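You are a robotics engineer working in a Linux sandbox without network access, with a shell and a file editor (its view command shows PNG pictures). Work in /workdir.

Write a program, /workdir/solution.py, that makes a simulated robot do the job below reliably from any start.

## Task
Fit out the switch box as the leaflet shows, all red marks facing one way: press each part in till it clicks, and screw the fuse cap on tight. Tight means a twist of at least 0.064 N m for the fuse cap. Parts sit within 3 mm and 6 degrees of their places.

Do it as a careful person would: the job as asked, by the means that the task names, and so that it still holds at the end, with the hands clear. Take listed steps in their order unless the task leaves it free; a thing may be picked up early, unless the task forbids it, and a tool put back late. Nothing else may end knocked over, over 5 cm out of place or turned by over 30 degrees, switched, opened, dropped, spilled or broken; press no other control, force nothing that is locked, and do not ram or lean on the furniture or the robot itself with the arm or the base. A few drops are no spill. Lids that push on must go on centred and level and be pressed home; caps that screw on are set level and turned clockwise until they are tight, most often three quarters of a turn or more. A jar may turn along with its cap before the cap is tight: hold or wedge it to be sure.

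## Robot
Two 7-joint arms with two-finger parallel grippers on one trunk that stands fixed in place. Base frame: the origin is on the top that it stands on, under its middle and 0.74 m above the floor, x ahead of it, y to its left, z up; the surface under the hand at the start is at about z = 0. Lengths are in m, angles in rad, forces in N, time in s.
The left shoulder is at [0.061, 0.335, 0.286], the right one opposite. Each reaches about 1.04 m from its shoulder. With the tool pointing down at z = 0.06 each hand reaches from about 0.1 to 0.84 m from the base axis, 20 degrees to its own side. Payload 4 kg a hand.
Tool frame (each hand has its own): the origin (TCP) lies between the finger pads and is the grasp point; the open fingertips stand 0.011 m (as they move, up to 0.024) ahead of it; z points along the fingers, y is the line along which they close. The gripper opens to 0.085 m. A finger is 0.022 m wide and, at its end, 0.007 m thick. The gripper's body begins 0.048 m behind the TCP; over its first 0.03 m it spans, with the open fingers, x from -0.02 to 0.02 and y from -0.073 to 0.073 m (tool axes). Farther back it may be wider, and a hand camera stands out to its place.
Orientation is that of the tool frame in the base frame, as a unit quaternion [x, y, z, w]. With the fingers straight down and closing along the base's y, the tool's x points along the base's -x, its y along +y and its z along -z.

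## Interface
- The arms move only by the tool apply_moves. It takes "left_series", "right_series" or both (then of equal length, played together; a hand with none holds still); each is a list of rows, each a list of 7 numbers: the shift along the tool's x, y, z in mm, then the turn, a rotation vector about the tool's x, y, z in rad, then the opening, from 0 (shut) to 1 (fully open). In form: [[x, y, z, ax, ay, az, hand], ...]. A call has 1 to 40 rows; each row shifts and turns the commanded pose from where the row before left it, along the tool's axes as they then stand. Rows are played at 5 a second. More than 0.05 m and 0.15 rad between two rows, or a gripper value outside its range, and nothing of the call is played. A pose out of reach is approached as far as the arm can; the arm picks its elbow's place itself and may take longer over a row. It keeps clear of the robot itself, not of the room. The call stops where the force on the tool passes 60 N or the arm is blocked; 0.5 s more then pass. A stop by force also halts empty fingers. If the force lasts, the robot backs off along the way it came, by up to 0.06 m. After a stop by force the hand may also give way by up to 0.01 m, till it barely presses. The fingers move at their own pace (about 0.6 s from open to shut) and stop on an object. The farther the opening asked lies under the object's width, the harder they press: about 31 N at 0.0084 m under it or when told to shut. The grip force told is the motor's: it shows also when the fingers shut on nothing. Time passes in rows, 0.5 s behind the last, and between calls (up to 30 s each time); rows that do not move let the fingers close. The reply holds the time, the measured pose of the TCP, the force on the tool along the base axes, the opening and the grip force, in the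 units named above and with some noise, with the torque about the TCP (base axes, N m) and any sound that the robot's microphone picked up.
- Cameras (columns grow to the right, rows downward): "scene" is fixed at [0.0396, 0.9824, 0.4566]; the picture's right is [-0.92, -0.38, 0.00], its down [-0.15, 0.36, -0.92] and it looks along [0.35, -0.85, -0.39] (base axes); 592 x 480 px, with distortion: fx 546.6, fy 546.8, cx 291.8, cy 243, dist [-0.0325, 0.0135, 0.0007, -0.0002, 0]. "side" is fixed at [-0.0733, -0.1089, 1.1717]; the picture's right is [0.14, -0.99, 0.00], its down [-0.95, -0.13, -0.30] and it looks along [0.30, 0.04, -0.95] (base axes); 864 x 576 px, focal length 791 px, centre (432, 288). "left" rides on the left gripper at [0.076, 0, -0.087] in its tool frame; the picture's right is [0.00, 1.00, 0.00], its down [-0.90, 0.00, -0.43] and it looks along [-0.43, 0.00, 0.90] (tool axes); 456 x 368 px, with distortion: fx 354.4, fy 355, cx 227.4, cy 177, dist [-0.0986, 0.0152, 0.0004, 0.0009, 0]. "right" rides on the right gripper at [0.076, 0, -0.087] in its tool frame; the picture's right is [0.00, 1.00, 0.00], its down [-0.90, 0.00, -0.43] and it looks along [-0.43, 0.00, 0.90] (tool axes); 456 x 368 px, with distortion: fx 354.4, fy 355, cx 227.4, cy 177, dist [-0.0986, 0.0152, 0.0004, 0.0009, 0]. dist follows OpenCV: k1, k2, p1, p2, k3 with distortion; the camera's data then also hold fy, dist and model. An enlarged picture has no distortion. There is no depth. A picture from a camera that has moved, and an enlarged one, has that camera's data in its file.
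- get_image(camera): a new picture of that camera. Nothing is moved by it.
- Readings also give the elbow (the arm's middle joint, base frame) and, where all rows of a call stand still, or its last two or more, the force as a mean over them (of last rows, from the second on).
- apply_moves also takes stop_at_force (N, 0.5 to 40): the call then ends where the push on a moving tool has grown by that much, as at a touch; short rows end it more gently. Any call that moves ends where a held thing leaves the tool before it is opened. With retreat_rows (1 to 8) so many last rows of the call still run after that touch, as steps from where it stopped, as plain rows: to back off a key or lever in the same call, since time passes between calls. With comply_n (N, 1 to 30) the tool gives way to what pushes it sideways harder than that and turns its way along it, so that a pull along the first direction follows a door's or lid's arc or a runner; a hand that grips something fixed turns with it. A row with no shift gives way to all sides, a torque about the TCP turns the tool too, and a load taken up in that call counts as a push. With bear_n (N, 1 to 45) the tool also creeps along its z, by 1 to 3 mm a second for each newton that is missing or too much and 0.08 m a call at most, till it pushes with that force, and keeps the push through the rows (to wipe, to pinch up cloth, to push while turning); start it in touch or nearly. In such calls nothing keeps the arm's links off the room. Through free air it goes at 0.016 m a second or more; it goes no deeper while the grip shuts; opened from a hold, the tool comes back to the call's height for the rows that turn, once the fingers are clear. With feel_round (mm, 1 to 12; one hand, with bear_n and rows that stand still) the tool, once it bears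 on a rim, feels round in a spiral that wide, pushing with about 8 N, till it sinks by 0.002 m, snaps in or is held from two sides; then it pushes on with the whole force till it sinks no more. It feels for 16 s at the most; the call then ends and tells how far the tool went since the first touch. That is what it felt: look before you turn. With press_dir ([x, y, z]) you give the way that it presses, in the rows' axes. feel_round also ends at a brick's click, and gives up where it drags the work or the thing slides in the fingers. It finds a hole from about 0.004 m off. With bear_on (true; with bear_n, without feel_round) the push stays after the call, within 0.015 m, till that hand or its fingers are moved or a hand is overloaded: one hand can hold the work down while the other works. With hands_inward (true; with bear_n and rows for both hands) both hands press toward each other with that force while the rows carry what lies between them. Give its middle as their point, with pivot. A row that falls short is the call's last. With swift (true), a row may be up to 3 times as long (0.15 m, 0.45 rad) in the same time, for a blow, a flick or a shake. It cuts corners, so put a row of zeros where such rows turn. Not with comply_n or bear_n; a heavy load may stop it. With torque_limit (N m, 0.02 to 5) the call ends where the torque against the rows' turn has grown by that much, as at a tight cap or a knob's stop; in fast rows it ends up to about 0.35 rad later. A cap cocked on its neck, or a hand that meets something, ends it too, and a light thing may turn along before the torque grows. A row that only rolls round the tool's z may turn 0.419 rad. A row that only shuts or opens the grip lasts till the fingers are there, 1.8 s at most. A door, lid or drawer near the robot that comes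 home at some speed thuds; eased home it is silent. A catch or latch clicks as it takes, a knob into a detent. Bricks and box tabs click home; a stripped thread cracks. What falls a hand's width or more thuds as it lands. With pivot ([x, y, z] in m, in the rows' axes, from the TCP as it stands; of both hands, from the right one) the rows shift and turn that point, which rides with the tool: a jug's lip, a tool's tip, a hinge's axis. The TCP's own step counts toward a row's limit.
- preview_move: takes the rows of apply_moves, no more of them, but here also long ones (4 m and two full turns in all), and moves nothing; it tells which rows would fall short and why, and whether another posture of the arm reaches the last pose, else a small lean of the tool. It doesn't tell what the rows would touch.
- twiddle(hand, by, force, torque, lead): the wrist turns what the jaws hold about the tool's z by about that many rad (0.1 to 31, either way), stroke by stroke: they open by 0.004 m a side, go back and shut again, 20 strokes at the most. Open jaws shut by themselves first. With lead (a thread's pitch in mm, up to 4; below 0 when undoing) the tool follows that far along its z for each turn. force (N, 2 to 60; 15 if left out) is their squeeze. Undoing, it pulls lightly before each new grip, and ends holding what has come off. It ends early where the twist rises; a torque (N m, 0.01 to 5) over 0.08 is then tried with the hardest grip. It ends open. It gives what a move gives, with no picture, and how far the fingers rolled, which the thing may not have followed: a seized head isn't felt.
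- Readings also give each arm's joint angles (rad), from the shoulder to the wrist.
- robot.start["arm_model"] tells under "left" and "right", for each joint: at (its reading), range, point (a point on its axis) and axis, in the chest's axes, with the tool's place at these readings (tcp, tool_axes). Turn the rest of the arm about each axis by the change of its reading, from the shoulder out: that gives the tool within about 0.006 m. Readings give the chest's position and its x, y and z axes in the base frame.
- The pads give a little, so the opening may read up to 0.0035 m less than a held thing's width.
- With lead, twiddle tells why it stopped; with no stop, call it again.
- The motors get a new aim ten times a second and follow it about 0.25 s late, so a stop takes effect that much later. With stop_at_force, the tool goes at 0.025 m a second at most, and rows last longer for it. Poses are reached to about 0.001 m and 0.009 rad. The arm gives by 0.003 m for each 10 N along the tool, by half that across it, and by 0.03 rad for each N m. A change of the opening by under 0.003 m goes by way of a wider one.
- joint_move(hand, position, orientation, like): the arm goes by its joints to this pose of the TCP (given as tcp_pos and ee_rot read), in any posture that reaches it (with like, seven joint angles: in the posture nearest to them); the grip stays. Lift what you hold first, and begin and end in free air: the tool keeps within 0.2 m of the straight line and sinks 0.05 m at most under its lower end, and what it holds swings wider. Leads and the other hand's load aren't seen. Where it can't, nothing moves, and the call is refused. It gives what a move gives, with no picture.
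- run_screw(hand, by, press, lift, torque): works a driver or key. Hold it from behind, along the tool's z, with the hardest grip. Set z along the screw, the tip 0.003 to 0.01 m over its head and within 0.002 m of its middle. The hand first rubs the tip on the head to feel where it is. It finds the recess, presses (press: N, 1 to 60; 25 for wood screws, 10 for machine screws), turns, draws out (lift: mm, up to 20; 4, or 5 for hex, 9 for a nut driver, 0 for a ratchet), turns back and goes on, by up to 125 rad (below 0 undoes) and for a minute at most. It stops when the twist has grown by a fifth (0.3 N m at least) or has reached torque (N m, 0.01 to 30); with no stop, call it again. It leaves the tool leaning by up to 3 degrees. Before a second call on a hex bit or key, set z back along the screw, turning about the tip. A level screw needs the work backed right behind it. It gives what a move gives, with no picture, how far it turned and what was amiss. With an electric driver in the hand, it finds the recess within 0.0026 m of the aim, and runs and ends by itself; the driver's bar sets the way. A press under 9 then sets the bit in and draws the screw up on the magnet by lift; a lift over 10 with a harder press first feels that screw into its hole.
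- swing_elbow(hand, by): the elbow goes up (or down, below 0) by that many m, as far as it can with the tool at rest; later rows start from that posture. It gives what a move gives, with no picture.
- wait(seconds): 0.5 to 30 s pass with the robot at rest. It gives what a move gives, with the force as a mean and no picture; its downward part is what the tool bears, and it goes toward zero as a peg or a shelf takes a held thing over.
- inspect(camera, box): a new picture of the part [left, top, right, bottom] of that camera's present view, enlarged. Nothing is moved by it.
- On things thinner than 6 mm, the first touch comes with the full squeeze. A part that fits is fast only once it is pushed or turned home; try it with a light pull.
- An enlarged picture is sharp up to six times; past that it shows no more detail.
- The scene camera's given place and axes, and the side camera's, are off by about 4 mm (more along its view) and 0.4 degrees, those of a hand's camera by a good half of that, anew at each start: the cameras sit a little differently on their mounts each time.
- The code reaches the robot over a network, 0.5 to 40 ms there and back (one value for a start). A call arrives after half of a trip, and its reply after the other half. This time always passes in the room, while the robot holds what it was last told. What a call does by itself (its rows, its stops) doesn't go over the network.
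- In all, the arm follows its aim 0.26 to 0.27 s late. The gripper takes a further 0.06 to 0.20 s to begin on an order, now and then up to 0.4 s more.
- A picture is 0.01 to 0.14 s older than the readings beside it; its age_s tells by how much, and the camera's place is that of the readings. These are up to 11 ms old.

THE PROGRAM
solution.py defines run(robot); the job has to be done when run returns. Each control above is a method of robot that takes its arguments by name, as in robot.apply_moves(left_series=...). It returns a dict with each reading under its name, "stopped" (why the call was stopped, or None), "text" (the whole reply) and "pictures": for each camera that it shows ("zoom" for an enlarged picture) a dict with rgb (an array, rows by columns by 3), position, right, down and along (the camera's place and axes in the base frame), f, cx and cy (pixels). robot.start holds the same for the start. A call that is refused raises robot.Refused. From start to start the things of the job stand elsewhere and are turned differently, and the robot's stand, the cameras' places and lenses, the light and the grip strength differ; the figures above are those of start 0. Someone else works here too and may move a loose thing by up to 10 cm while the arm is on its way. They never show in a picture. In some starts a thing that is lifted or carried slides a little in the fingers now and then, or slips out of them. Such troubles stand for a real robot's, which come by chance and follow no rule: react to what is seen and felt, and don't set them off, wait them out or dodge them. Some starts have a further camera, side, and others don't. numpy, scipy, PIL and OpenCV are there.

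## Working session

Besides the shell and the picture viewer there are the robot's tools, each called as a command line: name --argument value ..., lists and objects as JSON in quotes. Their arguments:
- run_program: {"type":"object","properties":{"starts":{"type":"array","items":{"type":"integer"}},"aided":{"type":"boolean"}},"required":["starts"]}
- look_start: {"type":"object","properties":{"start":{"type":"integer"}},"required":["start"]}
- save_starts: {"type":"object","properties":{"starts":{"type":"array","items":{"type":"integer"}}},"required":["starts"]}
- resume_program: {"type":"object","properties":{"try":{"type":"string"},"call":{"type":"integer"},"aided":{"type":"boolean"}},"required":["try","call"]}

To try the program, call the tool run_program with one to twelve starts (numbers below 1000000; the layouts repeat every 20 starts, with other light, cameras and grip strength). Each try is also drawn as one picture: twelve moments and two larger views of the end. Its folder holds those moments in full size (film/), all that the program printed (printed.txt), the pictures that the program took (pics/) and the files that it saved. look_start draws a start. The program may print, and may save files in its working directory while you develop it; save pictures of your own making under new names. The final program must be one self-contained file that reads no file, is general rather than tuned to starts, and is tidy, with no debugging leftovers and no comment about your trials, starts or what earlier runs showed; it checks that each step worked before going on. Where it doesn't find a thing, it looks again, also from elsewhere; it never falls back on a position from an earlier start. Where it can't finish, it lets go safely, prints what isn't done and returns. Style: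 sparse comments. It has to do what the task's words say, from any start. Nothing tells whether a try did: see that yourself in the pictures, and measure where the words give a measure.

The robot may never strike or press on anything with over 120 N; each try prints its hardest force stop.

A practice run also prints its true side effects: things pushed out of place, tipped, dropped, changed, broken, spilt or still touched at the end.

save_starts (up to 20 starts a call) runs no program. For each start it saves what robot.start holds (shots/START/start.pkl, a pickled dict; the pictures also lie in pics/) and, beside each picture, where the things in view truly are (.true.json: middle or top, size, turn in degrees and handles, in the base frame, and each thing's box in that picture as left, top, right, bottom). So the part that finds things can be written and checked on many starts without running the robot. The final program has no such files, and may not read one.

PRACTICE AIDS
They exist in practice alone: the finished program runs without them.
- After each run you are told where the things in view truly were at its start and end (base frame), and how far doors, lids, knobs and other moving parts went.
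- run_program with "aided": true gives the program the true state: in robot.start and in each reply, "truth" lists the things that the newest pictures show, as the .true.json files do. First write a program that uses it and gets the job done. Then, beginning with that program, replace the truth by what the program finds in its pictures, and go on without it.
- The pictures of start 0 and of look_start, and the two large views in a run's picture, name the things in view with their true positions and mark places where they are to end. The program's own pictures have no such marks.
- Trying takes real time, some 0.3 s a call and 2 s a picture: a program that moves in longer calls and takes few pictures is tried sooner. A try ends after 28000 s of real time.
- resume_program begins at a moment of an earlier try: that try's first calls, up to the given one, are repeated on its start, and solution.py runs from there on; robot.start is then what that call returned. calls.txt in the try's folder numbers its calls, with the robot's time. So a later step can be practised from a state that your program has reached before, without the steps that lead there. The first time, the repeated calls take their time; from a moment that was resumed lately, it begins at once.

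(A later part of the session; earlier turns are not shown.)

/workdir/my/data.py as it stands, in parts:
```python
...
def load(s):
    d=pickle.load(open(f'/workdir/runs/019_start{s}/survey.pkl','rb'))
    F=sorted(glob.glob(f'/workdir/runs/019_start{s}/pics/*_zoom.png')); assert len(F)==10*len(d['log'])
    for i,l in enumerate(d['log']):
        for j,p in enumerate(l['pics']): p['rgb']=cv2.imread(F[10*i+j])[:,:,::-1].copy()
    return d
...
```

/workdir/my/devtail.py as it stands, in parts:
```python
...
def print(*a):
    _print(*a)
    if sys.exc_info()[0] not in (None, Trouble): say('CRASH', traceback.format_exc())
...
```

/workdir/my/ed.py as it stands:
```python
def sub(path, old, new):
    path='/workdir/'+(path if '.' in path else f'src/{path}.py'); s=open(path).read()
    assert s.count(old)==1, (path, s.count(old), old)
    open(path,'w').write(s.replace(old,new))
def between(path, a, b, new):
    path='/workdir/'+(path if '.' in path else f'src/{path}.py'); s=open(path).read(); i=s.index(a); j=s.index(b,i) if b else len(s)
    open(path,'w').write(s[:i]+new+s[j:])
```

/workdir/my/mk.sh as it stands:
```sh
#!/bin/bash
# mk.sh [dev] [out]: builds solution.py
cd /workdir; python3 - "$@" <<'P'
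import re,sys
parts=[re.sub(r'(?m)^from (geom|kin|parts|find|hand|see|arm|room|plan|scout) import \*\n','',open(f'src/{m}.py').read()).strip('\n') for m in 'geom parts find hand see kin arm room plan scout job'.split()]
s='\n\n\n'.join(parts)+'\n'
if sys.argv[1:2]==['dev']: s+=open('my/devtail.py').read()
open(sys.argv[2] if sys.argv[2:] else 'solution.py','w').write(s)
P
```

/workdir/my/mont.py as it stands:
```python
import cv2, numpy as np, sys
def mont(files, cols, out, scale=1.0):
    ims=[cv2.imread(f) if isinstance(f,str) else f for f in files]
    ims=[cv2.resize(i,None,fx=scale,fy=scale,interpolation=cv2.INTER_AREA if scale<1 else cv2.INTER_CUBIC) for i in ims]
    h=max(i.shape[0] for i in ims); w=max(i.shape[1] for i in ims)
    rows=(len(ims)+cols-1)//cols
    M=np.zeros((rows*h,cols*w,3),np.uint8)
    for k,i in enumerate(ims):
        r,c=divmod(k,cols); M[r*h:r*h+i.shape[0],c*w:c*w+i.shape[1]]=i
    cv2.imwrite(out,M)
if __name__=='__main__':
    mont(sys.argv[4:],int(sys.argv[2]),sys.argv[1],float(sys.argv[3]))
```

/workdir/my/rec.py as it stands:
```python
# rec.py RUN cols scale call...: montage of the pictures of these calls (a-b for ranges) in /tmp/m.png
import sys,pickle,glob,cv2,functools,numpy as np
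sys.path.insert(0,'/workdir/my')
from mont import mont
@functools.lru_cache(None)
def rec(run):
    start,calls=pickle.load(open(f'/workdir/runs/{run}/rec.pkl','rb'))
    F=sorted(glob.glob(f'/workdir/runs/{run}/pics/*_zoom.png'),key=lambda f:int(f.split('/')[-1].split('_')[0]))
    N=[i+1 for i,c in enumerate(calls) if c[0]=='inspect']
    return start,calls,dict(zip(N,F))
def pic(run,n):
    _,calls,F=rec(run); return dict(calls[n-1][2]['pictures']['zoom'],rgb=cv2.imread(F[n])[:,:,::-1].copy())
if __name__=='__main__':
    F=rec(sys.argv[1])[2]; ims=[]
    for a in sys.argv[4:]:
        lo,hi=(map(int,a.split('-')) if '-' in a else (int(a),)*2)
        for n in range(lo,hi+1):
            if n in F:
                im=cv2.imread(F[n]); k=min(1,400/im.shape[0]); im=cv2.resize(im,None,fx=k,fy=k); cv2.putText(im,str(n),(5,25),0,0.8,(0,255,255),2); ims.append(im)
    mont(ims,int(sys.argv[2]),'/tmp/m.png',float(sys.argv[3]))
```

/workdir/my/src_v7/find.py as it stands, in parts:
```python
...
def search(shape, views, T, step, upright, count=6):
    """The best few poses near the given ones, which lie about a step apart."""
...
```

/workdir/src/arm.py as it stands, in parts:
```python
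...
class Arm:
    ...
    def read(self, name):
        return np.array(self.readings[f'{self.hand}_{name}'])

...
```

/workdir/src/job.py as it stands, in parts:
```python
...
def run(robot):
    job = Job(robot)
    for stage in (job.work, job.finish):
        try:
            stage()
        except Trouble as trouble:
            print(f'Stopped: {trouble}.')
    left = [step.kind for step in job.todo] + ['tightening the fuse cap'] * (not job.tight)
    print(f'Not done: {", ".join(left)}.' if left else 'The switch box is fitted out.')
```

resume_program --try "030_start1016" --call 528 --aided true

```text
start 1016: the program ran to its end; ended at 945 s after 46 calls; force stops 0; side effects: none; picture: runs/032_start1016/film.png
truly, at the start (base frame, m): cartridge fuse middle [0.276, -0.335, 0.02], turned -90.0 degrees; switch box middle [0.366, 0.037, 0.021], turned 150.0 degrees; pilot lamp module middle [0.441, 0.247, 0.021], turned 51.0 degrees; narrow switch module middle [0.141, 0.302, 0.017], turned -98.0 degrees; three-pin socket module middle [0.493, 0.336, 0.019], turned -65.0 degrees; fan regulator module middle [0.358, 0.463, 0.025], turned 178.0 degrees; fuse holder module middle [0.499, 0.433, 0.022], turned 75.0 degrees; narrow switch module middle [0.345, 0.399, 0.021], turned 175.0 degrees; two-pin socket module middle [0.335, 0.56, 0.015], turned 37.0 degrees; wide switch module middle [0.318, 0.309, 0.021], turned 89.0 degrees; trim frame middle [0.386, -0.23, 0.016], turned -90.0 degrees; trim frame middle [0.471, -0.23, 0.016], turned -90.0 degrees; regulator knob middle [0.594, -0.47, 0.009], turned 117.0 degrees; fuse cap middle [0.314, -0.258, 0.014], turned 1.0 degrees; three-pin adaptor middle [0.476, -0.371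, 0.028], turned -131.0 degrees; plug-in night lamp middle [0.476, -0.505, 0.031], turned -155.0 degrees
truly, at the end (base frame, m): cartridge fuse middle [0.2, -0.039, 0.003], turned -180.0 degrees; switch box middle [0.366, 0.037, 0.021], turned 150.0 degrees; pilot lamp module middle [0.403, -0.023, 0.041], turned -30.0 degrees; narrow switch module middle [0.424, 0.062, 0.041], turned 150.0 degrees; three-pin socket module middle [0.349, 0.008, 0.039], turned 150.0 degrees; fan regulator module middle [0.306, 0.033, 0.045], turned 150.0 degrees; fuse holder module middle [0.445, 0.049, 0.042], turned -30.0 degrees; narrow switch module middle [0.382, -0.011, 0.041], turned 150.0 degrees; two-pin socket module middle [0.391, 0.081, 0.039], turned -30.0 degrees; wide switch module middle [0.348, 0.106, 0.041], turned 150.0 degrees; trim frame middle [0.349, 0.009, 0.047], turned 150.0 degrees; trim frame middle [0.391, 0.081, 0.047], turned -30.0 degrees; regulator knob middle [0.594, -0.47, 0.009], turned 117.0 degrees; fuse cap middle [0.314, -0.258, 0.014], turned 1.0 degrees; three-pin adaptor middle [0.476, -0.371, 0.028], turned -131.0 degrees; plug-in night lamp middle [0.476, -0.505, 0.031], turned -155.0 degrees
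Trying again: the fuse slipped out of the fingers.
  46  944.4 CRASH Traceback (most recent call last):
  File "solution.py", line 2104, in run
    try: (resumed if robot.start['t'] > 1 else _run)(REC)
         ~~~~~~~~~~~~~~~~~~~~~~~~~~~~~~~~~~~~~~~~~~~^^^^^
  File "solution.py", line 2093, in resumed
    try: job.work()
         ~~~~~~~~^^
  File "solution.py", line 1950, in work
    self.persist(self.fit)
    ~~~~~~~~~~~~^^^^^^^^^^
  File "solution.py", line 1939, in persist
    if action(*arguments) is not False:
       ~~~~~~^^^^^^^^^^^^
  File "solution.py", line 2011, in g
    r = f(*a, **k)
  File "solution.py", line 2011, in g
    r = f(*a, **k)
  File "solution.py", line 1910, in fit
    arm = self.fetch(self.todo[0])
  File "solution.py", line 1789, in fetch
    detour = None if plan and plan[3] < (7 if part.kind == 'fuse' else 3) else self.planner.staging(part)
                                                                               ~~~~~~~~~~~~~~~~~~~~^^^^^^
  File "solution.py", line 1326, in staging
    for tilts in ((150,), (135,), (120,)) * part.inverted + tiers:
                 ~~~~~~~~~~~~~~~~~~~~~~~~~^~~~~~~~~~~~~~~
TypeError: can't multiply sequence by non-int of type 'numpy.bool'

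  46  944.4 end cpu 20 rss 296 /workdir/runs/032_start1016
```

```bash
cd /workdir/my; cat > e6.py <<'P'
from ed import *
sub('plan', "for tilts in ((150,), (135,), (120,)) * part.inverted + tiers:", "for tilts in ((150,), (135,), (120,)) + tiers if part.inverted else tiers:")
sub('job', '''        except Trouble as trouble:
            print(f'Stopped: {trouble}.')''', '''        except Exception as trouble:
            print(f'Stopped: {trouble}.')''')
P
python3 e6.py; cd ..; my/mk.sh dev; cat > my/lg.sh <<'P'
#!/bin/bash
# lg.sh RUN [pattern]: the gist of a log
grep -E "TROUBLE|done|DROP|plan |PUT|CRASH|tight|examined|${2:-resumed}" /workdir/runs/$1/log.txt | grep -v "plan .* None" | cut -c1-130
P
chmod +x my/lg.sh; my/lg.sh 031_start1007
```

```text
   0  840.8 resumed 030_start1007 seed 101
   0  840.8 plan direct left cost 0.4 lean 8 goal [318.9  65.5  41.5]
   3  846.0 examined fuse -> [0.1 0.9 0. ] [-0. -0. -0.]
   9  859.3 examined fuse -> [-0.2 -0.3 -0. ] [ 0.  -0.   0.3]
  10  859.3 plan direct left cost 0.7 lean 8 goal [318.9  65.5  41.5]
  14  872.3 examined fuse -> [-0.1 -0.   0. ] [0.  0.  0.2]
  22  884.7 DROP fuse [ 267.2 -131.7  140.8]
  24  887.3 TROUBLE the fuse slipped out of the fingers
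  30  897.9 examined fuse -> [-0.2  0.7  0. ] [-0.  -0.  -0.4]
  31  897.9 plan direct left cost 0.1 lean 0 goal [318.9  65.5  41.5]
  33  905.4 examined fuse -> [ 0.8 -0.1  0. ] [ 0.   0.  -0.3]
  51  928.5 done fuse (-62.5, -42, 36) clicks 10
  58  941.0 plan direct left cost 0.7 lean 0 goal [407.7 174.7  54.4]
  62  946.1 examined knob -> [0.3 1.3 0. ] [0.  0.  0.6]
  70  957.8 DROP knob [359.2  97.2 133.1]
  72  959.6 TROUBLE the knob slipped out of the fingers
  79  969.9 examined knob -> [3.5 3.7 5.9] [-40.6 -44.8 138.3]
  80  969.9 plan STAGE right cost 5.4 lean 120 goal [200.   72.   17.8]
  83  985.0 examined knob -> [ 0.4 -0.7  1. ] [ 0.6 -2.8 -2.4]
  90  996.9 PUT knob [200.   72.   17.8] yaw 166.8 tilt 105.0
  99 1014.3 examined knob -> [ 0.4 -7.  -5.7] [ -18.8  -16.4 -170.6]
 102 1020.2 examined knob -> [ 1.3  0.3 -0.5] [-0.5  0.5 -1.3]
 103 1020.2 CRASH Traceback (most recent call last):
    try: (resumed if robot.start['t'] > 1 else _run)(REC)
  File "solution.py", line 2093, in resumed
    detour = None if plan and plan[3] < (7 if part.kind == 'fuse' else 3) else self.planner.staging(part)
```

resume_program --try "030_start1007" --call 505 --aided true

```text
start 1007: the program ran to its end; ended at 2107 s after 634 calls; force stops 0; side effects: none; picture: runs/033_start1007/film.png
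truly, at the start (base frame, m): cartridge fuse middle [0.241, -0.24, 0.02], turned -90.0 degrees; switch box middle [0.368, 0.128, 0.021], turned 14.0 degrees; pilot lamp module middle [0.151, 0.204, 0.017], turned 13.0 degrees; narrow switch module middle [0.266, 0.49, 0.021], turned 0.0 degrees; three-pin socket module middle [0.487, 0.418, 0.019], turned 31.0 degrees; fan regulator module middle [0.34, 0.549, 0.025], turned 90.0 degrees; fuse holder module middle [0.652, 0.421, 0.018], turned 90.0 degrees; narrow switch module middle [0.11, 0.506, 0.017], turned 161.0 degrees; two-pin socket module middle [0.448, 0.521, 0.019], turned 53.0 degrees; wide switch module middle [0.322, 0.454, 0.021], turned 10.0 degrees; trim frame middle [0.35, -0.134, 0.016], turned -90.0 degrees; trim frame middle [0.435, -0.133, 0.016], turned -90.0 degrees; regulator knob middle [0.159, -0.229, 0.009], turned 3.0 degrees; fuse cap middle [0.568, -0.219, 0.01], turned -144.0 degrees; three-pin adaptor middle [0.111, 0.067, 0.024], turned 43.0 degrees; plug-in night lamp middle [0.158, -0.132, 0.031], turned 23.0 degrees
truly, at the end (base frame, m): switch box middle [0.367, 0.128, 0.021], turned 13.0 degrees; pilot lamp module middle [0.299, 0.147, 0.041], turned -167.0 degrees; narrow switch module middle [0.323, 0.153, 0.041], turned 15.0 degrees; three-pin socket module middle [0.359, 0.161, 0.039], turned 13.0 degrees; fan regulator module middle [0.408, 0.173, 0.045], turned 14.0 degrees; fuse holder module middle [0.318, 0.065, 0.042], turned 13.0 degrees; narrow switch module middle [0.342, 0.071, 0.041], turned 14.0 degrees; two-pin socket module middle [0.379, 0.08, 0.039], turned 14.0 degrees; wide switch module middle [0.427, 0.091, 0.041], turned 14.0 degrees; trim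 frame middle [0.359, 0.161, 0.047], turned 13.0 degrees; trim frame middle [0.379, 0.08, 0.047], turned 14.0 degrees; regulator knob middle [0.408, 0.173, 0.063], turned 14.0 degrees; fuse cap middle [0.318, 0.065, 0.064], turned -131.0 degrees; three-pin adaptor middle [0.359, 0.161, 0.062], turned 13.0 degrees; plug-in night lamp middle [0.379, 0.08, 0.069], turned 14.0 degrees; blue parts tray middle [0.336, -0.174, 0.012], turned -90.0 degrees
Trying again: the fuse slipped out of the fingers.
Trying again: the fuse did not come up in the grip.
Trying again: the knob slipped out of the fingers.
Trying again: the fuse cap slipped out of the fingers.
Trying again: the fuse cap did not come up in the grip.
Trying again: the adaptor slipped out of the fingers.
Trying again: out of reach.
Trying again: out of reach.
Trying again: the night lamp slipped out of the fingers.
todo [] tight True seed 103
 634 2107.2 end cpu 191 rss 559 /workdir/runs/033_start1007
```

resume_program --try "030_start1016" --call 528 --aided true

```text
start 1016: the program ran to its end; ended at 1754 s after 457 calls; force stops 0; side effects: none; picture: runs/034_start1016/film.png
truly, at the start (base frame, m): cartridge fuse middle [0.276, -0.335, 0.02], turned -90.0 degrees; switch box middle [0.366, 0.037, 0.021], turned 150.0 degrees; pilot lamp module middle [0.441, 0.247, 0.021], turned 51.0 degrees; narrow switch module middle [0.141, 0.302, 0.017], turned -98.0 degrees; three-pin socket module middle [0.493, 0.336, 0.019], turned -65.0 degrees; fan regulator module middle [0.358, 0.463, 0.025], turned 178.0 degrees; fuse holder module middle [0.499, 0.433, 0.022], turned 75.0 degrees; narrow switch module middle [0.345, 0.399, 0.021], turned 175.0 degrees; two-pin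 socket module middle [0.335, 0.56, 0.015], turned 37.0 degrees; wide switch module middle [0.318, 0.309, 0.021], turned 89.0 degrees; trim frame middle [0.386, -0.23, 0.016], turned -90.0 degrees; trim frame middle [0.471, -0.23, 0.016], turned -90.0 degrees; regulator knob middle [0.594, -0.47, 0.009], turned 117.0 degrees; fuse cap middle [0.314, -0.258, 0.014], turned 1.0 degrees; three-pin adaptor middle [0.476, -0.371, 0.028], turned -131.0 degrees; plug-in night lamp middle [0.476, -0.505, 0.031], turned -155.0 degrees
truly, at the end (base frame, m): cartridge fuse middle [0.445, 0.05, 0.052], turned -36.0 degrees; switch box middle [0.366, 0.037, 0.021], turned 150.0 degrees; pilot lamp module middle [0.403, -0.023, 0.041], turned -30.0 degrees; narrow switch module middle [0.424, 0.062, 0.041], turned 150.0 degrees; three-pin socket module middle [0.349, 0.008, 0.039], turned 150.0 degrees; fan regulator module middle [0.306, 0.033, 0.045], turned 150.0 degrees; fuse holder module middle [0.445, 0.049, 0.042], turned -30.0 degrees; narrow switch module middle [0.382, -0.011, 0.041], turned 150.0 degrees; two-pin socket module middle [0.391, 0.081, 0.039], turned -30.0 degrees; wide switch module middle [0.348, 0.106, 0.041], turned 150.0 degrees; trim frame middle [0.349, 0.009, 0.047], turned 150.0 degrees; trim frame middle [0.391, 0.081, 0.047], turned -30.0 degrees; regulator knob middle [0.306, 0.033, 0.063], turned 150.0 degrees; fuse cap middle [0.445, 0.049, 0.064], turned 80.0 degrees; three-pin adaptor middle [0.349, 0.008, 0.062], turned 150.0 degrees; plug-in night lamp middle [0.391, 0.08, 0.069], turned 150.0 degrees
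Trying again: the fuse slipped out of the fingers.
Trying again: the knob slipped out of the fingers.
Trying again: the fuse cap slipped out of the fingers.
Trying again: no way to grip the fuse cap.
Trying again: the adaptor slipped out of the fingers.
Trying again: the night lamp slipped out of the fingers.
todo [] tight True seed 104
 457 1754.5 end cpu 99 rss 569 /workdir/runs/034_start1016
```

```bash
cd /workdir; my/lg.sh 033_start1007 | cut -c1-105 | awk '!/examined/ || /GONE/ || /[0-9][0-9]\.[0-9 ]/' | grep -vE "examined .*-> \[[^]]*\] \[ ?-?[0-9]\.[0-9 ]+ ?-?[0-9]\.[0-9 ]+ ?-?[0-9]\.[0-9 ]\]"
```

```text
   0  840.8 resumed 030_start1007 seed 103
   0  840.8 plan direct left cost 0.4 lean 8 goal [318.9  65.5  41.5]
   3  846.2 examined fuse -> [0.1 1.3 0. ] [0. 0. 0.]
  10  860.0 plan direct left cost 0.7 lean 8 goal [318.9  65.5  41.5]
  22  884.2 DROP fuse [ 254.9 -184.9  141.1]
  24  886.8 TROUBLE the fuse slipped out of the fingers
  31  897.9 examined fuse -> GONE
  39  913.3 examined fuse -> [-0.   0.   0.1] [-0.  0.  0.]
  43  918.7 plan direct right cost 4.5 lean 45 goal [318.9  65.5  46.5]
  56  951.1 TROUBLE the fuse did not come up in the grip
  64  960.4 plan direct right cost 1.0 lean 8 goal [318.9  65.5  41.5]
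  66  973.0 examined fuse -> GONE
  84  990.4 plan direct left cost 0.5 lean 0 goal [318.6  64.2  41.4]
  88 1002.5 examined fuse -> [-0.4  1.6  0. ] [-0.  0.  0.]
  91 1008.6 examined fuse -> GONE
 132 1091.4 examined fuse -> [ 5.6 13.2  7.8] [ 61.5 -41.8   4. ]
 135 1098.0 examined fuse -> GONE
 176 1186.0 plan direct left cost 0.3 lean 0 goal [318.6  64.1  41.4]
 198 1230.0 done fuse (-62.5, -42, 36) clicks 10
 205 1242.8 plan direct left cost 0.7 lean 0 goal [407.5 174.8  54.4]
 217 1261.8 DROP knob [411.7 166.9 137.9]
 219 1263.9 TROUBLE the knob slipped out of the fingers
 228 1272.8 examined knob -> [0.7 1.1 0.3] [ -0.5  -0.3 -18.6]
 229 1272.8 plan STAGE left cost 4.6 lean 75 goal [ 357.2 -140.     9.1]
 232 1295.6 examined knob -> [ 1.1 -2.6 -0.5] [   2.3   -2.5 -139.3]
 234 1298.5 plan STAGE left cost 5.7 lean 75 goal [ 360.  -137.2    9.1]
 237 1317.0 examined knob -> [-1.2 -0.6  1.5] [  0.5  -1.6 -41.4]
 239 1320.2 plan STAGE left cost 5.0 lean 75 goal [ 357.2 -140.     9.1]
 242 1339.0 examined knob -> [ 0.2 -0.6 16. ] [169.7 -48.2   2.9]
 244 1342.2 plan STAGE left cost 4.5 lean 45 goal [202.   78.    5.1]
 248 1349.7 examined knob -> [-0.8 -0.7  0.6] [  -0.6   -1.3 -152.7]
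 250 1352.9 plan STAGE left cost 4.7 lean 45 goal [202.   78.    5.1]
 260 1367.7 PUT knob [202.   78.    5.1] yaw 131.8 tilt 20.0
 269 1389.6 examined knob -> [ 5.7 -1.4 -4.3] [  2.9 -19.7 -11.8]
 270 1389.6 plan direct left cost 0.3 lean 0 goal [407.3 173.7  54.4]
 293 1421.0 done knob (50, 42, 54) clicks 11
 293 1421.0 plan direct right cost 0.3 lean 0 goal [319.3  63.9  58.2]
 305 1444.3 DROP fuse cap [319.5  65.7 134.9]
 307 1446.9 TROUBLE the fuse cap slipped out of the fingers
 331 1473.1 plan direct right cost 0.0 lean 0 goal [318.5  64.4  58.3]
 342 1490.6 TROUBLE the fuse cap did not come up in the grip
 351 1500.8 plan direct right cost 0.0 lean 0 goal [317.2  64.8  58.2]
 372 1533.3 done fuse cap (-62.5, -42, 58) clicks 11
 401 1636.6 tight 12.705
 401 1636.6 plan direct right cost 0.1 lean 0 goal [358.6 161.   38.6]
 404 1643.3 examined adaptor -> [ 0.5 -0.1 -0. ] [-0.  0.  0.]
 412 1654.9 DROP adaptor [367.  162.7 151.8]
 414 1657.5 TROUBLE the adaptor slipped out of the fingers
 423 1668.0 plan direct left cost 4.1 lean 60 goal [358.6 160.9  38.6]
 423 1668.0 plan STAGE right cost 2.7 lean 45 goal [180.  80.   0.]
 438 1711.3 TROUBLE out of reach
 438 1711.3 PUT adaptor [392.2  47.6  19.2] yaw 21.5 tilt 85.4
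 451 1741.6 examined adaptor -> [13.4 -4.1 -7.8] [  1.1  -2.1 -88. ]
 452 1741.6 plan direct left cost 4.7 lean 60 goal [357.7 161.9  38.6]
 452 1741.6 plan STAGE right cost 3.2 lean 45 goal [180.  80.   0.]
 465 1776.0 TROUBLE out of reach
 465 1776.0 PUT adaptor [387.5  48.5  20. ] yaw 21.0 tilt 90.3
 479 1806.4 plan direct left cost 5.6 lean 60 goal [357.6 161.3  38.6]
 479 1806.4 plan STAGE right cost 3.2 lean 45 goal [180.  80.   0.]
 484 1821.5 examined adaptor -> [0.1 1.  2.2] [  0.   -0.9 179.9]
 486 1824.6 plan direct right cost 2.6 lean 30 goal [357.6 161.3  38.6]
 490 1837.1 examined adaptor -> [ 0.4  1.3 62.2] [-179.7   -0.1    0.4]
 492 1841.3 plan STAGE right cost 5.4 lean 75 goal [ 340. -140.    4.]
 503 1863.0 PUT adaptor [ 340. -140.    4.] yaw -135.0 tilt 0.0
 510 1880.8 plan direct right cost 0.1 lean 0 goal [357.6 161.3  38.6]
 514 1895.1 examined adaptor -> [ 0.6 -0.8 51.7] [  0.1 177.3 -28.8]
 515 1895.1 plan STAGE right cost 4.0 lean 105 goal [197.   97.   20.9]
 519 1903.5 examined adaptor -> [ 0.3 14.4 49.5] [   0.1 -177.3   29.1]
 521 1905.4 plan direct right cost 0.1 lean 0 goal [357.6 161.3  38.6]
 524 1911.0 examined adaptor -> [ 0.   0.1 -0. ] [ 0. -0.  0.]
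 545 1943.5 done adaptor (0, 42, 38.5) clicks 12
 545 1943.5 plan direct left cost 0.3 lean 0 goal [377.9  79.   37.9]
 557 1968.2 DROP night lamp [376.3  78.3 155.3]
 559 1970.2 TROUBLE the night lamp slipped out of the fingers
 568 1982.8 plan STAGE left cost 2.5 lean 105 goal [201.6  58.4  16.9]
 577 2001.1 PUT night lamp [201.6  58.4  16.9] yaw 45.0 tilt 90.0
 590 2023.1 plan STAGE right cost 4.6 lean 75 goal [ 340. -140.    4.]
 601 2048.6 PUT night lamp [ 340. -140.    4.] yaw 45.0 tilt 0.0
 608 2066.2 plan direct right cost 0.0 lean 0 goal [378.2  80.8  37.9]
 633 2103.6 done night lamp (0, -42, 38) clicks 13
```

```bash
cd /workdir; my/lg.sh 034_start1016 | cut -c1-105 | grep -vE "examined .*-> \[[^]]*\] \[ ?-?[0-9]\.[0-9 ]+ ?-?[0-9]\.[0-9 ]+ ?-?[0-9]\.[0-9 ]\]"
```

```text
   0  866.4 resumed 030_start1016 seed 104
   0  866.4 plan direct left cost 0.4 lean 8 goal [446.   49.2  41.2]
   3  872.0 examined fuse -> [ 0.2 -1.1  0. ] [ 0. -0. -0.]
  11  882.0 DROP fuse [ 276.3 -334.3  141.5]
  13  884.4 TROUBLE the fuse slipped out of the fingers
  35  918.0 examined fuse cap -> GONE
  45  929.4 examined fuse -> GONE
  67  973.0 examined knob -> [ 10.8 -12.1  20.6] [ 114.3 -105.6   -1.4]
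 134 1133.0 plan direct right cost 0.4 lean 0 goal [444.8  49.8  41. ]
 154 1174.9 done fuse (-62.5, -42, 36) clicks 10
 161 1188.4 plan direct right cost 0.0 lean 0 goal [305.7  34.   54. ]
 174 1206.6 DROP knob [ 594.6 -471.4  135. ]
 176 1209.2 TROUBLE the knob slipped out of the fingers
 180 1214.3 plan direct right cost 0.0 lean 0 goal [305.7  34.   54. ]
 203 1242.8 done knob (50, 42, 54) clicks 11
 203 1242.8 plan direct right cost 1.1 lean 0 goal [446.   49.6  57.9]
 214 1258.5 DROP fuse cap [ 349.7 -175.8  135.3]
 216 1260.4 TROUBLE the fuse cap slipped out of the fingers
 216 1260.4 TROUBLE no way to grip the fuse cap
 242 1293.6 plan STAGE left cost 4.1 lean 90 goal [190. -40.  11.]
 253 1325.7 PUT fuse cap [190. -40.  11.] yaw -90.0 tilt 90.0
 262 1343.7 examined fuse cap -> [-19.4  -1.3   9. ] [-66.7  57.   12.1]
 265 1349.2 examined fuse cap -> [17.6 -4.4 10.9] [ 68.7 -58.8 -12.7]
 266 1349.2 plan STAGE left cost 4.2 lean 45 goal [180.  60.   0.]
 277 1378.1 PUT fuse cap [180.  60.   0.] yaw -39.3 tilt 0.0
 284 1396.5 plan direct left cost 0.1 lean 0 goal [445.7  50.2  57.9]
 307 1425.0 done fuse cap (-62.5, -42, 58) clicks 11
 336 1523.3 tight 12.408999999999999
 336 1523.3 plan direct right cost 0.4 lean 0 goal [349.6   6.8  38.5]
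 347 1543.2 DROP adaptor [349.5   6.1 148.4]
 349 1545.2 TROUBLE the adaptor slipped out of the fingers
 358 1557.9 plan direct right cost 0.3 lean 0 goal [349.5   8.5  38.5]
 381 1598.8 done adaptor (0, 42, 38.5) clicks 12
 381 1598.8 plan direct right cost 0.1 lean 0 goal [391.3  81.3  37.9]
 392 1624.2 DROP night lamp [411.2 -55.8 155.2]
 394 1626.8 TROUBLE the night lamp slipped out of the fingers
 403 1637.8 plan STAGE left cost 4.8 lean 75 goal [340. 280.   4.]
 415 1663.7 PUT night lamp [340. 280.   4.] yaw -45.0 tilt 0.0
 422 1684.8 plan direct left cost 0.3 lean 0 goal [391.9  81.7  37.8]
 426 1697.8 examined night lamp -> GONE
 431 1703.4 plan direct left cost 2.8 lean 45 goal [391.9  81.7  37.8]
 456 1746.2 done night lamp (0, -42, 38) clicks 13
```

```bash
cd /workdir; for r in 031_start1007 032_start1016 033_start1007 034_start1016 030_start1002 029_start81; do echo $r $(stat -c %y runs/$r/log.txt runs/$r/film.png | cut -c12-19) $(ls runs/$r/pics | wc -l); done; ls -la --time-style=full-iso runs/033_start1007 | cut -c30-100; ps aux --sort=-%cpu | head -4 | cut -c1-150; df -h /workdir | tail -1; uptime
```

```text
031_start1007 19:23:34 00:00:00 58
032_start1016 19:50:12 00:00:00 28
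033_start1007 20:23:04 00:00:00 408
034_start1016 20:48:13 00:00:00 298
030_start1002 17:33:23 00:00:00 366
029_start81 16:33:48 00:00:00 276

4096 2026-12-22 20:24:21.153390099 +0000 .
4096 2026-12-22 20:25:00.373391753 +0000 ..
6085 1970-01-01 00:00:00.000000000 +0000 calls.txt
4096 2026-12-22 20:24:21.089390096 +0000 film
0997 1970-01-01 00:00:00.000000000 +0000 film.png
2209 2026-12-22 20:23:04.995515219 +0000 log.txt
0480 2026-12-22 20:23:02.878367724 +0000 pics
 520 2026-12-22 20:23:04.993129677 +0000 printed.txt
9086 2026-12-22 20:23:05.009386887 +0000 rec.pkl
0115 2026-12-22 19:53:40.867815057 +0000 solution.py
USER       PID %CPU %MEM    VSZ   RSS TTY      STAT START   TIME COMMAND
root      2326  0.3  0.0      0     0 ?        I    14:22   1:22 [kdamond.0]
root         1  0.3  0.3  65924 13704 ?        S<Ll 12:19   1:35 /process_api --firecracker-init --addr 0.0.0.0:2024 --max-ws-buffer-size 32768 --bloc
/dev/vda        252G  3.3G   78G   4% /
 20:55:47 up  8:36,  0 users,  load average: 0.00, 0.01, 0.04
```

```bash
cd /workdir; f() { awk -v a=$2 -v b=$3 '$1>=a && $1<=b' runs/$1/log.txt | grep -vE " box | == |DOUBT" | cut -c1-${4:-125}; }; f 033_start1007 24 92 | grep -v "see None"; echo; f 033_start1007 165 178; echo; f 034_start1016 120 136
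```

```text
  24  886.8 TROUBLE the fuse slipped out of the fingers
  27  893.6 visit left [ 342.1 -152.3   43.6] 0.32
  28  893.6 see fuse mid [451.8 -81.3  32.8] yaw -39.0 tilt 80.2 fit 0.90 v1 
  30  897.9 visit left [451.8 -81.3  32.8] 0.25
  31  897.9 see knob mid [464.4 -64.3  43.1] yaw -150.9 tilt 95.4 fit 0.42 v1 
  31  897.9 see fuse mid [451.8 -81.3  32.9] yaw -31.1 tilt 79.9 fit 0.46 v2 
  31  897.9 examined fuse -> GONE
  33  897.9 see fuse mid [491.  -53.5   5.5] yaw -1.0 tilt 84.5 fit 0.36 v1 
  34  897.9 see fuse mid [530.2 -70.9   3.1] yaw 92.4 tilt 90.0 fit 0.71 v1 
  35  906.7 visit left [530.2 -70.9   3.1] 0.25
  36  906.7 see fuse mid [530.4 -71.4   3.1] yaw 87.2 tilt 90.0 fit 0.75 v1 
  36  906.7 see fuse mid [530.3 -71.3   3. ] yaw 167.9 tilt 90.0 fit 0.73 v2 
  36  906.7 examined fuse -> [0.  0.  0.4] [-0.1  0.  -0. ]
  38  913.3 visit left [530.3 -71.3   3. ] 0.25
  39  913.3 see fuse mid [530.9 -71.5   3.1] yaw 89.5 tilt 90.0 fit 0.67 v1 
  39  913.3 see fuse mid [530.3 -71.5   3. ] yaw 153.9 tilt 90.0 fit 0.68 v3 
  39  913.3 examined fuse -> [-0.   0.   0.1] [-0.  0.  0.]
  41  918.7 visit left [530.3 -71.5   3. ] 0.25
  42  918.7 see fuse mid [531.6 -72.8   3. ] yaw 96.0 tilt 90.0 fit 0.85 v1 
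  42  918.7 see fuse mid [530.7 -71.9   4.4] yaw -88.5 tilt 92.2 fit 0.79 v3 SURE
  42  918.7 examined fuse -> [-0.7  0.2  0.5] [-0.6 -2.2  0. ]
  43  918.7 plan direct right cost 4.5 lean 45 goal [318.9  65.5  46.5]
  48  940.0 see fuse mid [530.3 -71.9   3.1] yaw -91.0 tilt 90.0 fit 0.73 v1 
  48  940.0 see fuse mid [530.3 -72.1   6. ] yaw -91.1 tilt 91.2 fit 0.77 v3 SURE
  48  940.0 examined fuse -> [-1.9 -0.1  0.2] [ 1.1  0.9 -0.1]
  52  946.6    apply r {'stop_at_force': 5} [530.3 -91.5  29.5] F [-1.2, -0.8, 1.9] gap 0.0196 
  56  951.1 TROUBLE the fuse did not come up in the grip
  58  956.1 visit right [516. -88.   0.] 0.34
  60  957.7 visit right [ 624. -192.    0.] 0.34
  62  960.4 visit right [ 332. -128.    0.] 0.34
  64  960.4 see fuse mid [ 256.4 -199.9   19.9] yaw 24.2 tilt 0.0 fit 0.85 v1 SURE
  64  960.4 plan direct right cost 1.0 lean 8 goal [318.9  65.5  41.5]
  66  973.0 see fuse mid [ 256.4 -199.3   19.8] yaw 24.2 tilt 0.0 fit 0.46 v1 
  66  973.0 see fuse mid [ 256.3 -199.5   19.9] yaw 24.2 tilt 0.0 fit 0.64 v2 
  66  973.0 examined fuse -> GONE
  67  973.0 pick False gap 85.1
  68  976.1 visit right [ 364. -256.    0.] 0.34
  70  978.8 visit right [ 128. -272.    0.] 0.34
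  72  981.3 visit right [172. -20.   0.] 0.34
  74  981.3 see fuse mid [118.6 194.5   3. ] yaw 8.0 tilt 90.0 fit 0.01 v1 
  75  984.0 visit right [380. -20.   0.] 0.34
  77  984.0 see fuse mid [448.3 -13.3   3. ] yaw -176.3 tilt 90.0 fit 0.42 v1 
  78  986.6 visit right [367.4 128.7  63. ] 0.32
  80  986.6 see fuse mid [459.4 184.4  45.8] yaw -8.2 tilt 0.0 fit 0.43 v1 
  82  990.4 visit right [ 342.1 -152.3   43.6] 0.32
  83  990.4 see fuse mid [ 235.5 -197.6   19.8] yaw -14.6 tilt 0.0 fit 0.81 v1 SURE
  84  990.4 plan direct left cost 0.5 lean 0 goal [318.6  64.2  41.4]
  88 1002.5 see fuse mid [ 235.5 -196.    19.9] yaw -14.6 tilt 0.0 fit 0.54 v1 
  88 1002.5 see fuse mid [ 235.6 -197.3   19.9] yaw -14.7 tilt 0.0 fit 0.62 v2 
  88 1002.5 examined fuse -> [-0.4  1.6  0. ] [-0.  0.  0.]
  89 1002.5 pick False gap 85.2
  90 1008.6 visit left [ 235.5 -196.    19.9] 0.25
  91 1008.6 see fuse mid [ 234.7 -195.3   19.8] yaw -14.6 tilt 0.0 fit 0.44 v1 
  91 1008.6 see fuse mid [ 234.8 -194.5   19.8] yaw -14.7 tilt 0.0 fit 0.46 v2 
  91 1008.6 examined fuse -> GONE

 166 1172.3 visit right [  60. -380.    0.] 0.34
 168 1177.0 visit right [ 624. -380.    0.] 0.34
 170 1180.8 visit right [367.5 127.2  62.9] 0.32
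 172 1180.8 see None 
 174 1186.0 visit right [ 342.1 -152.3   43.6] 0.32
 175 1186.0 see fuse mid [ 251.2 -194.3   38.9] yaw 8.2 tilt 0.0 fit 0.82 v2 SURE
 176 1186.0 plan direct left cost 0.3 lean 0 goal [318.6  64.1  41.4]

 123 1098.9 visit right [ 274.  -335.7   23.6] 0.25
 124 1098.9 see fuse mid [ 273.8 -335.5   20.1] yaw 6.6 tilt 13.6 fit 0.71 v1 
 124 1098.9 see fuse mid [ 273.9 -335.8   19.6] yaw 6.6 tilt 14.0 fit 0.71 v3 
 124 1098.9 examined fuse -> [ 1.1 -0.1 -3.8] [-0.6 -1.  -0. ]
 126 1114.7 visit right [ 273.9 -335.8   19.6] 0.25
 127 1114.7 see fuse mid [ 274.  -335.5   20.1] yaw 6.8 tilt 13.3 fit 0.73 v1 
 127 1114.7 see fuse mid [ 274.2 -336.    19.6] yaw 6.8 tilt 13.5 fit 0.72 v3 
 127 1114.7 examined fuse -> [ 0.5 -0.6  0.1] [-1.2 -0.8  0.2]
 129 1126.0 visit right [ 274.2 -336.    19.6] 0.25
 130 1126.0 see fuse mid [ 274.7 -335.9   20.1] yaw 6.7 tilt 13.2 fit 0.66 v1 
 130 1126.0 see fuse mid [ 274.3 -336.    19.4] yaw 6.7 tilt 13.9 fit 0.72 v3 
 130 1126.0 examined fuse -> [ 0.1 -0.2 -0.2] [-0.4  0.3 -0.1]
 132 1133.0 visit right [ 274.3 -336.    19.4] 0.25
 133 1133.0 see fuse mid [ 274.5 -336.2   20.1] yaw 6.8 tilt 12.2 fit 0.88 v1 
 133 1133.0 see fuse mid [ 274.2 -335.8   19.7] yaw 6.6 tilt 12.8 fit 0.74 v3 SURE
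 133 1133.0 examined fuse -> [0.  0.6 0.3] [ 1.3 -0.8 -0.1]
 134 1133.0 plan direct right cost 0.4 lean 0 goal [444.8  49.8  41. ]
 136 1138.1 see fuse mid [ 274.5 -336.1   20.1] yaw 6.6 tilt 12.5 fit 0.78 v1 
 136 1138.1 see fuse mid [ 274.6 -336.    20.1] yaw 6.6 tilt 11.2 fit 0.77 v3 SURE
 136 1138.1 examined fuse -> [ 0.8 -0.2  0.4] [ 0.2 -1.6 -0.1]
```

```bash
cd /workdir; python3 my/rec.py 033_start1007 4 0.75 28 36 42 64 66 88 175 178
```

```text
(no output)
```

View /tmp/m.png

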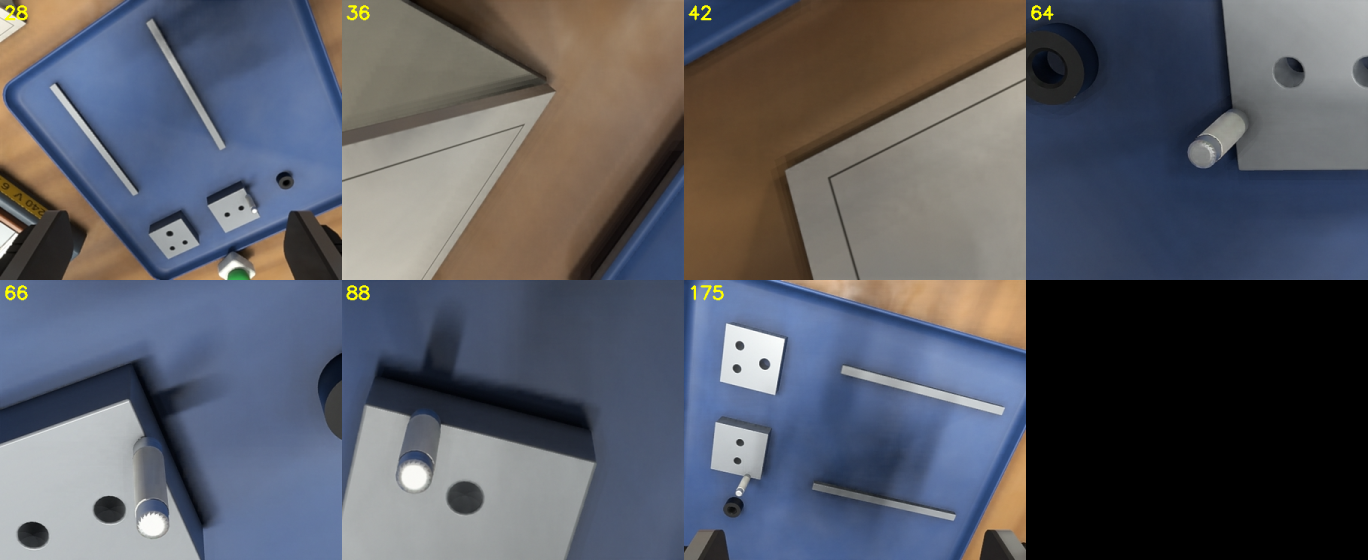

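```bash
cd /workdir; python3 - <<'P'
import glob,re,pickle,numpy as np
for f in sorted(glob.glob('runs/02[789]*/log.txt')+glob.glob('runs/030*/log.txt')):
    L=open(f).read(); m=re.search(r'leaflet \[ *([-\d.]+) +([-\d.]+) +[-\d.]+ *\] yaw ([-\d.]+)',L)
    if not m: continue
    s,c=pickle.load(open(f.replace('log.txt','rec.pkl'),'rb'))
    T=[x for r in [s]+[k[2] for k in c[:80] if not isinstance(k[2],str)] for x in r.get('truth',[]) if 'leaflet' in x['name']]
    if T: print(f.split('/')[1][4:],'est',m.groups(),'true',T[0]['centre'][:2],T[0]['size'],T[0]['yaw'],'d %.0f %.0f'%(float(m[1])+96-1000*T[0]['centre'][0],float(m[2])-1000*T[0]['centre'][1]))
    else: print(f.split('/')[1][4:],'est',m.groups())
P
f() { awk -v a=$2 -v b=$3 '$1>=a && $1<=b' runs/$1/log.txt | grep -vE " box | == |DOUBT" | cut -c1-${4:-125}; }; f 033_start1007 307 350 | grep -v "see None";  f 033_start1007 500 524
```

```text
start60 est ('533.2', '-13.8', '-90.0')
start61 est ('538.5', '84.3', '-90.6')
start65 est ('534.1', '36.1', '-90.4')
start70 est ('543.', '38.1', '-90.0')
start71 est ('535.9', '-57.5', '-89.6')
start72 est ('542.1', '36.8', '-90.3')
start73 est ('532.5', '35.4', '-89.0')
start74 est ('534.', '33.8', '-89.7')
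start75 est ('542.7', '-16.1', '-89.5')
start76 est ('534.5', '36.2', '-91.2')
start77 est ('531.2', '35.5', '-90.1')
start78 est ('483.5', '-215.7', '-91.1') true [0.576, -0.215] [0.42, 0.193, 0.265] -90.0 d 4 -1
start79 est ('532.7', '35.3', '-90.1')
start81 est ('539.8', '80.2', '-90.1') true [0.632, 0.082] [0.42, 0.193, 0.265] -90.0 d 4 -2
start98 est ('489.7', '-224.7', '-89.1') true [0.576, -0.215] [0.42, 0.193, 0.265] -90.0 d 10 -10
start1002 est ('485.3', '-3.9', '-89.8') true [0.579, -0.004] [0.42, 0.193, 0.265] -90.0 d 2 0
start1007 est ('542.7', '139.5', '-89.6')
start1013 est ('541.6', '34.8', '-89.8')
start1016 est ('534.3', '38.', '-89.8')
 307 1446.9 TROUBLE the fuse cap slipped out of the fingers
 310 1451.5 visit right [367.9 127.1  65.5] 0.32
 314 1454.9 visit right [188.  40.   0.] 0.34
 316 1454.9 see fuse cap mid [ 37.9 -78.4  10. ] yaw -19.1 tilt 0.0 fit 0.00 v1 
 317 1458.0 visit right [496. -20.   0.] 0.34
 319 1458.0 see fuse cap mid [ 487.9 -214.2    5.4] yaw -164.3 tilt 112.6 fit 0.31 v1 
 320 1458.0 see fuse cap mid [493.  -76.2  24.8] yaw 18.4 tilt 78.0 fit 0.34 v1 
 321 1458.0 see fuse cap mid [ 489.2 -153.7   11.9] yaw -1.1 tilt 84.8 fit 0.27 v1 
 322 1458.0 see fuse cap mid [ 485.8 -124.5    4.3] yaw 1.2 tilt 93.2 fit 0.29 v1 
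 323 1461.9 visit right [ 496. -232.    0.] 0.34
 325 1461.9 see fuse cap mid [ 505.9 -258.2   13.7] yaw 178.2 tilt 117.8 fit 0.29 v1 
 326 1466.7 visit right [352. 320.   0.] 0.34
 328 1473.1 visit right [367.2 127.7  65.5] 0.32
 330 1473.1 see fuse cap mid [318.8  63.9  68.3] yaw -33.8 tilt 1.6 fit 0.77 v2 SURE
 331 1473.1 plan direct right cost 0.0 lean 0 goal [318.5  64.4  58.3]
 333 1477.4 see fuse cap mid [318.5  62.8  64. ] yaw -34.6 tilt 0.0 fit 0.94 v1 
 333 1477.4 see fuse cap mid [318.6  64.   68. ] yaw -34.9 tilt 0.0 fit 0.83 v3 SURE
 333 1477.4 examined fuse cap -> [-0.4 -0.2 -0.3] [-0.9  1.4 -0.1]
 337 1485.3    apply r {'stop_at_force': 5} [318.6  65.4  90.7] F [0.1, 0.4, 1.0] gap 0.0417 
 339 1487.5    apply r {'stop_at_force': 6} [318.2  65.3  91.2] F [-0.1, -0.5, 0.4] gap 0.0216 stopped in row 3 (right hand):
 342 1490.6 TROUBLE the fuse cap did not come up in the grip
 344 1494.4 visit right [367.4 127.3  65.5] 0.32
 346 1494.4 see fuse cap mid [317.2  61.5  64. ] yaw -14.7 tilt 0.0 fit 0.83 v1 
 348 1494.4 see fuse cap mid [ 506.2 -117.4   13.6] yaw 140.1 tilt 116.0 fit 0.12 v1 
 349 1500.8 visit right [317.2  61.5  64. ] 0.25
 350 1500.8 see fuse cap mid [319.1  64.1  64. ] yaw 24.3 tilt 0.0 fit 0.93 v1 
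 350 1500.8 see fuse cap mid [317.3  64.   67.3] yaw 0.7 tilt 0.7 fit 0.89 v2 SURE
 350 1500.8 examined fuse cap -> [-0.6  2.5  3.3] [0.3 0.6 0.5]
 500 1859.2    apply r {'stop_at_force': 5} [395.   22.7  43. ] F [-0.7, -0.2, 0.1] gap 0.0485 
 502 1861.7    apply r {'stop_at_force': 6} [394.2  23.7  53.9] F [-0.2, -0.2, 0.4] gap 0.0401 
 503 1863.0 pick True gap 40.1
 503 1863.0 PUT adaptor [ 340. -140.    4.] yaw -135.0 tilt 0.0
 507 1877.0    apply r {'stop_at_force': 2.5} [ 356.4 -156.5   40.8] F [0.5, 1.8, 0.6] gap 0.0401 stopped in row 23 (right ha
 510 1880.8 plan direct right cost 0.1 lean 0 goal [357.6 161.3  38.6]
 514 1895.1 see adaptor mid [ 333.7 -134.9   32.8] yaw 45.1 tilt 161.3 fit 0.84 v1 
 514 1895.1 examined adaptor -> [ 0.6 -0.8 51.7] [  0.1 177.3 -28.8]
 515 1895.1 pick False gap 84.5
 515 1895.1 plan direct None
 515 1895.1 plan STAGE None
 515 1895.1 plan STAGE right cost 4.0 lean 105 goal [197.   97.   20.9]
 519 1903.5 see adaptor mid [ 337.  -138.3   28. ] yaw -135.2 tilt 0.0 fit 0.86 v1 SURE
 519 1903.5 see adaptor mid [ 337.7 -138.7   28. ] yaw -135.1 tilt 0.0 fit 0.77 v2 SURE
 519 1903.5 examined adaptor -> [ 0.3 14.4 49.5] [   0.1 -177.3   29.1]
 520 1903.5 pick False gap 84.5
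 521 1905.4 plan direct right cost 0.1 lean 0 goal [357.6 161.3  38.6]
 524 1911.0 see adaptor mid [ 334.  -135.    32.6] yaw 45.0 tilt 162.1 fit 0.85 v1 
 524 1911.0 see adaptor mid [ 337.7 -138.8   28. ] yaw -135.1 tilt 0.0 fit 0.73 v3 SURE
 524 1911.0 examined adaptor -> [ 0.   0.1 -0. ] [ 0. -0.  0.]
```

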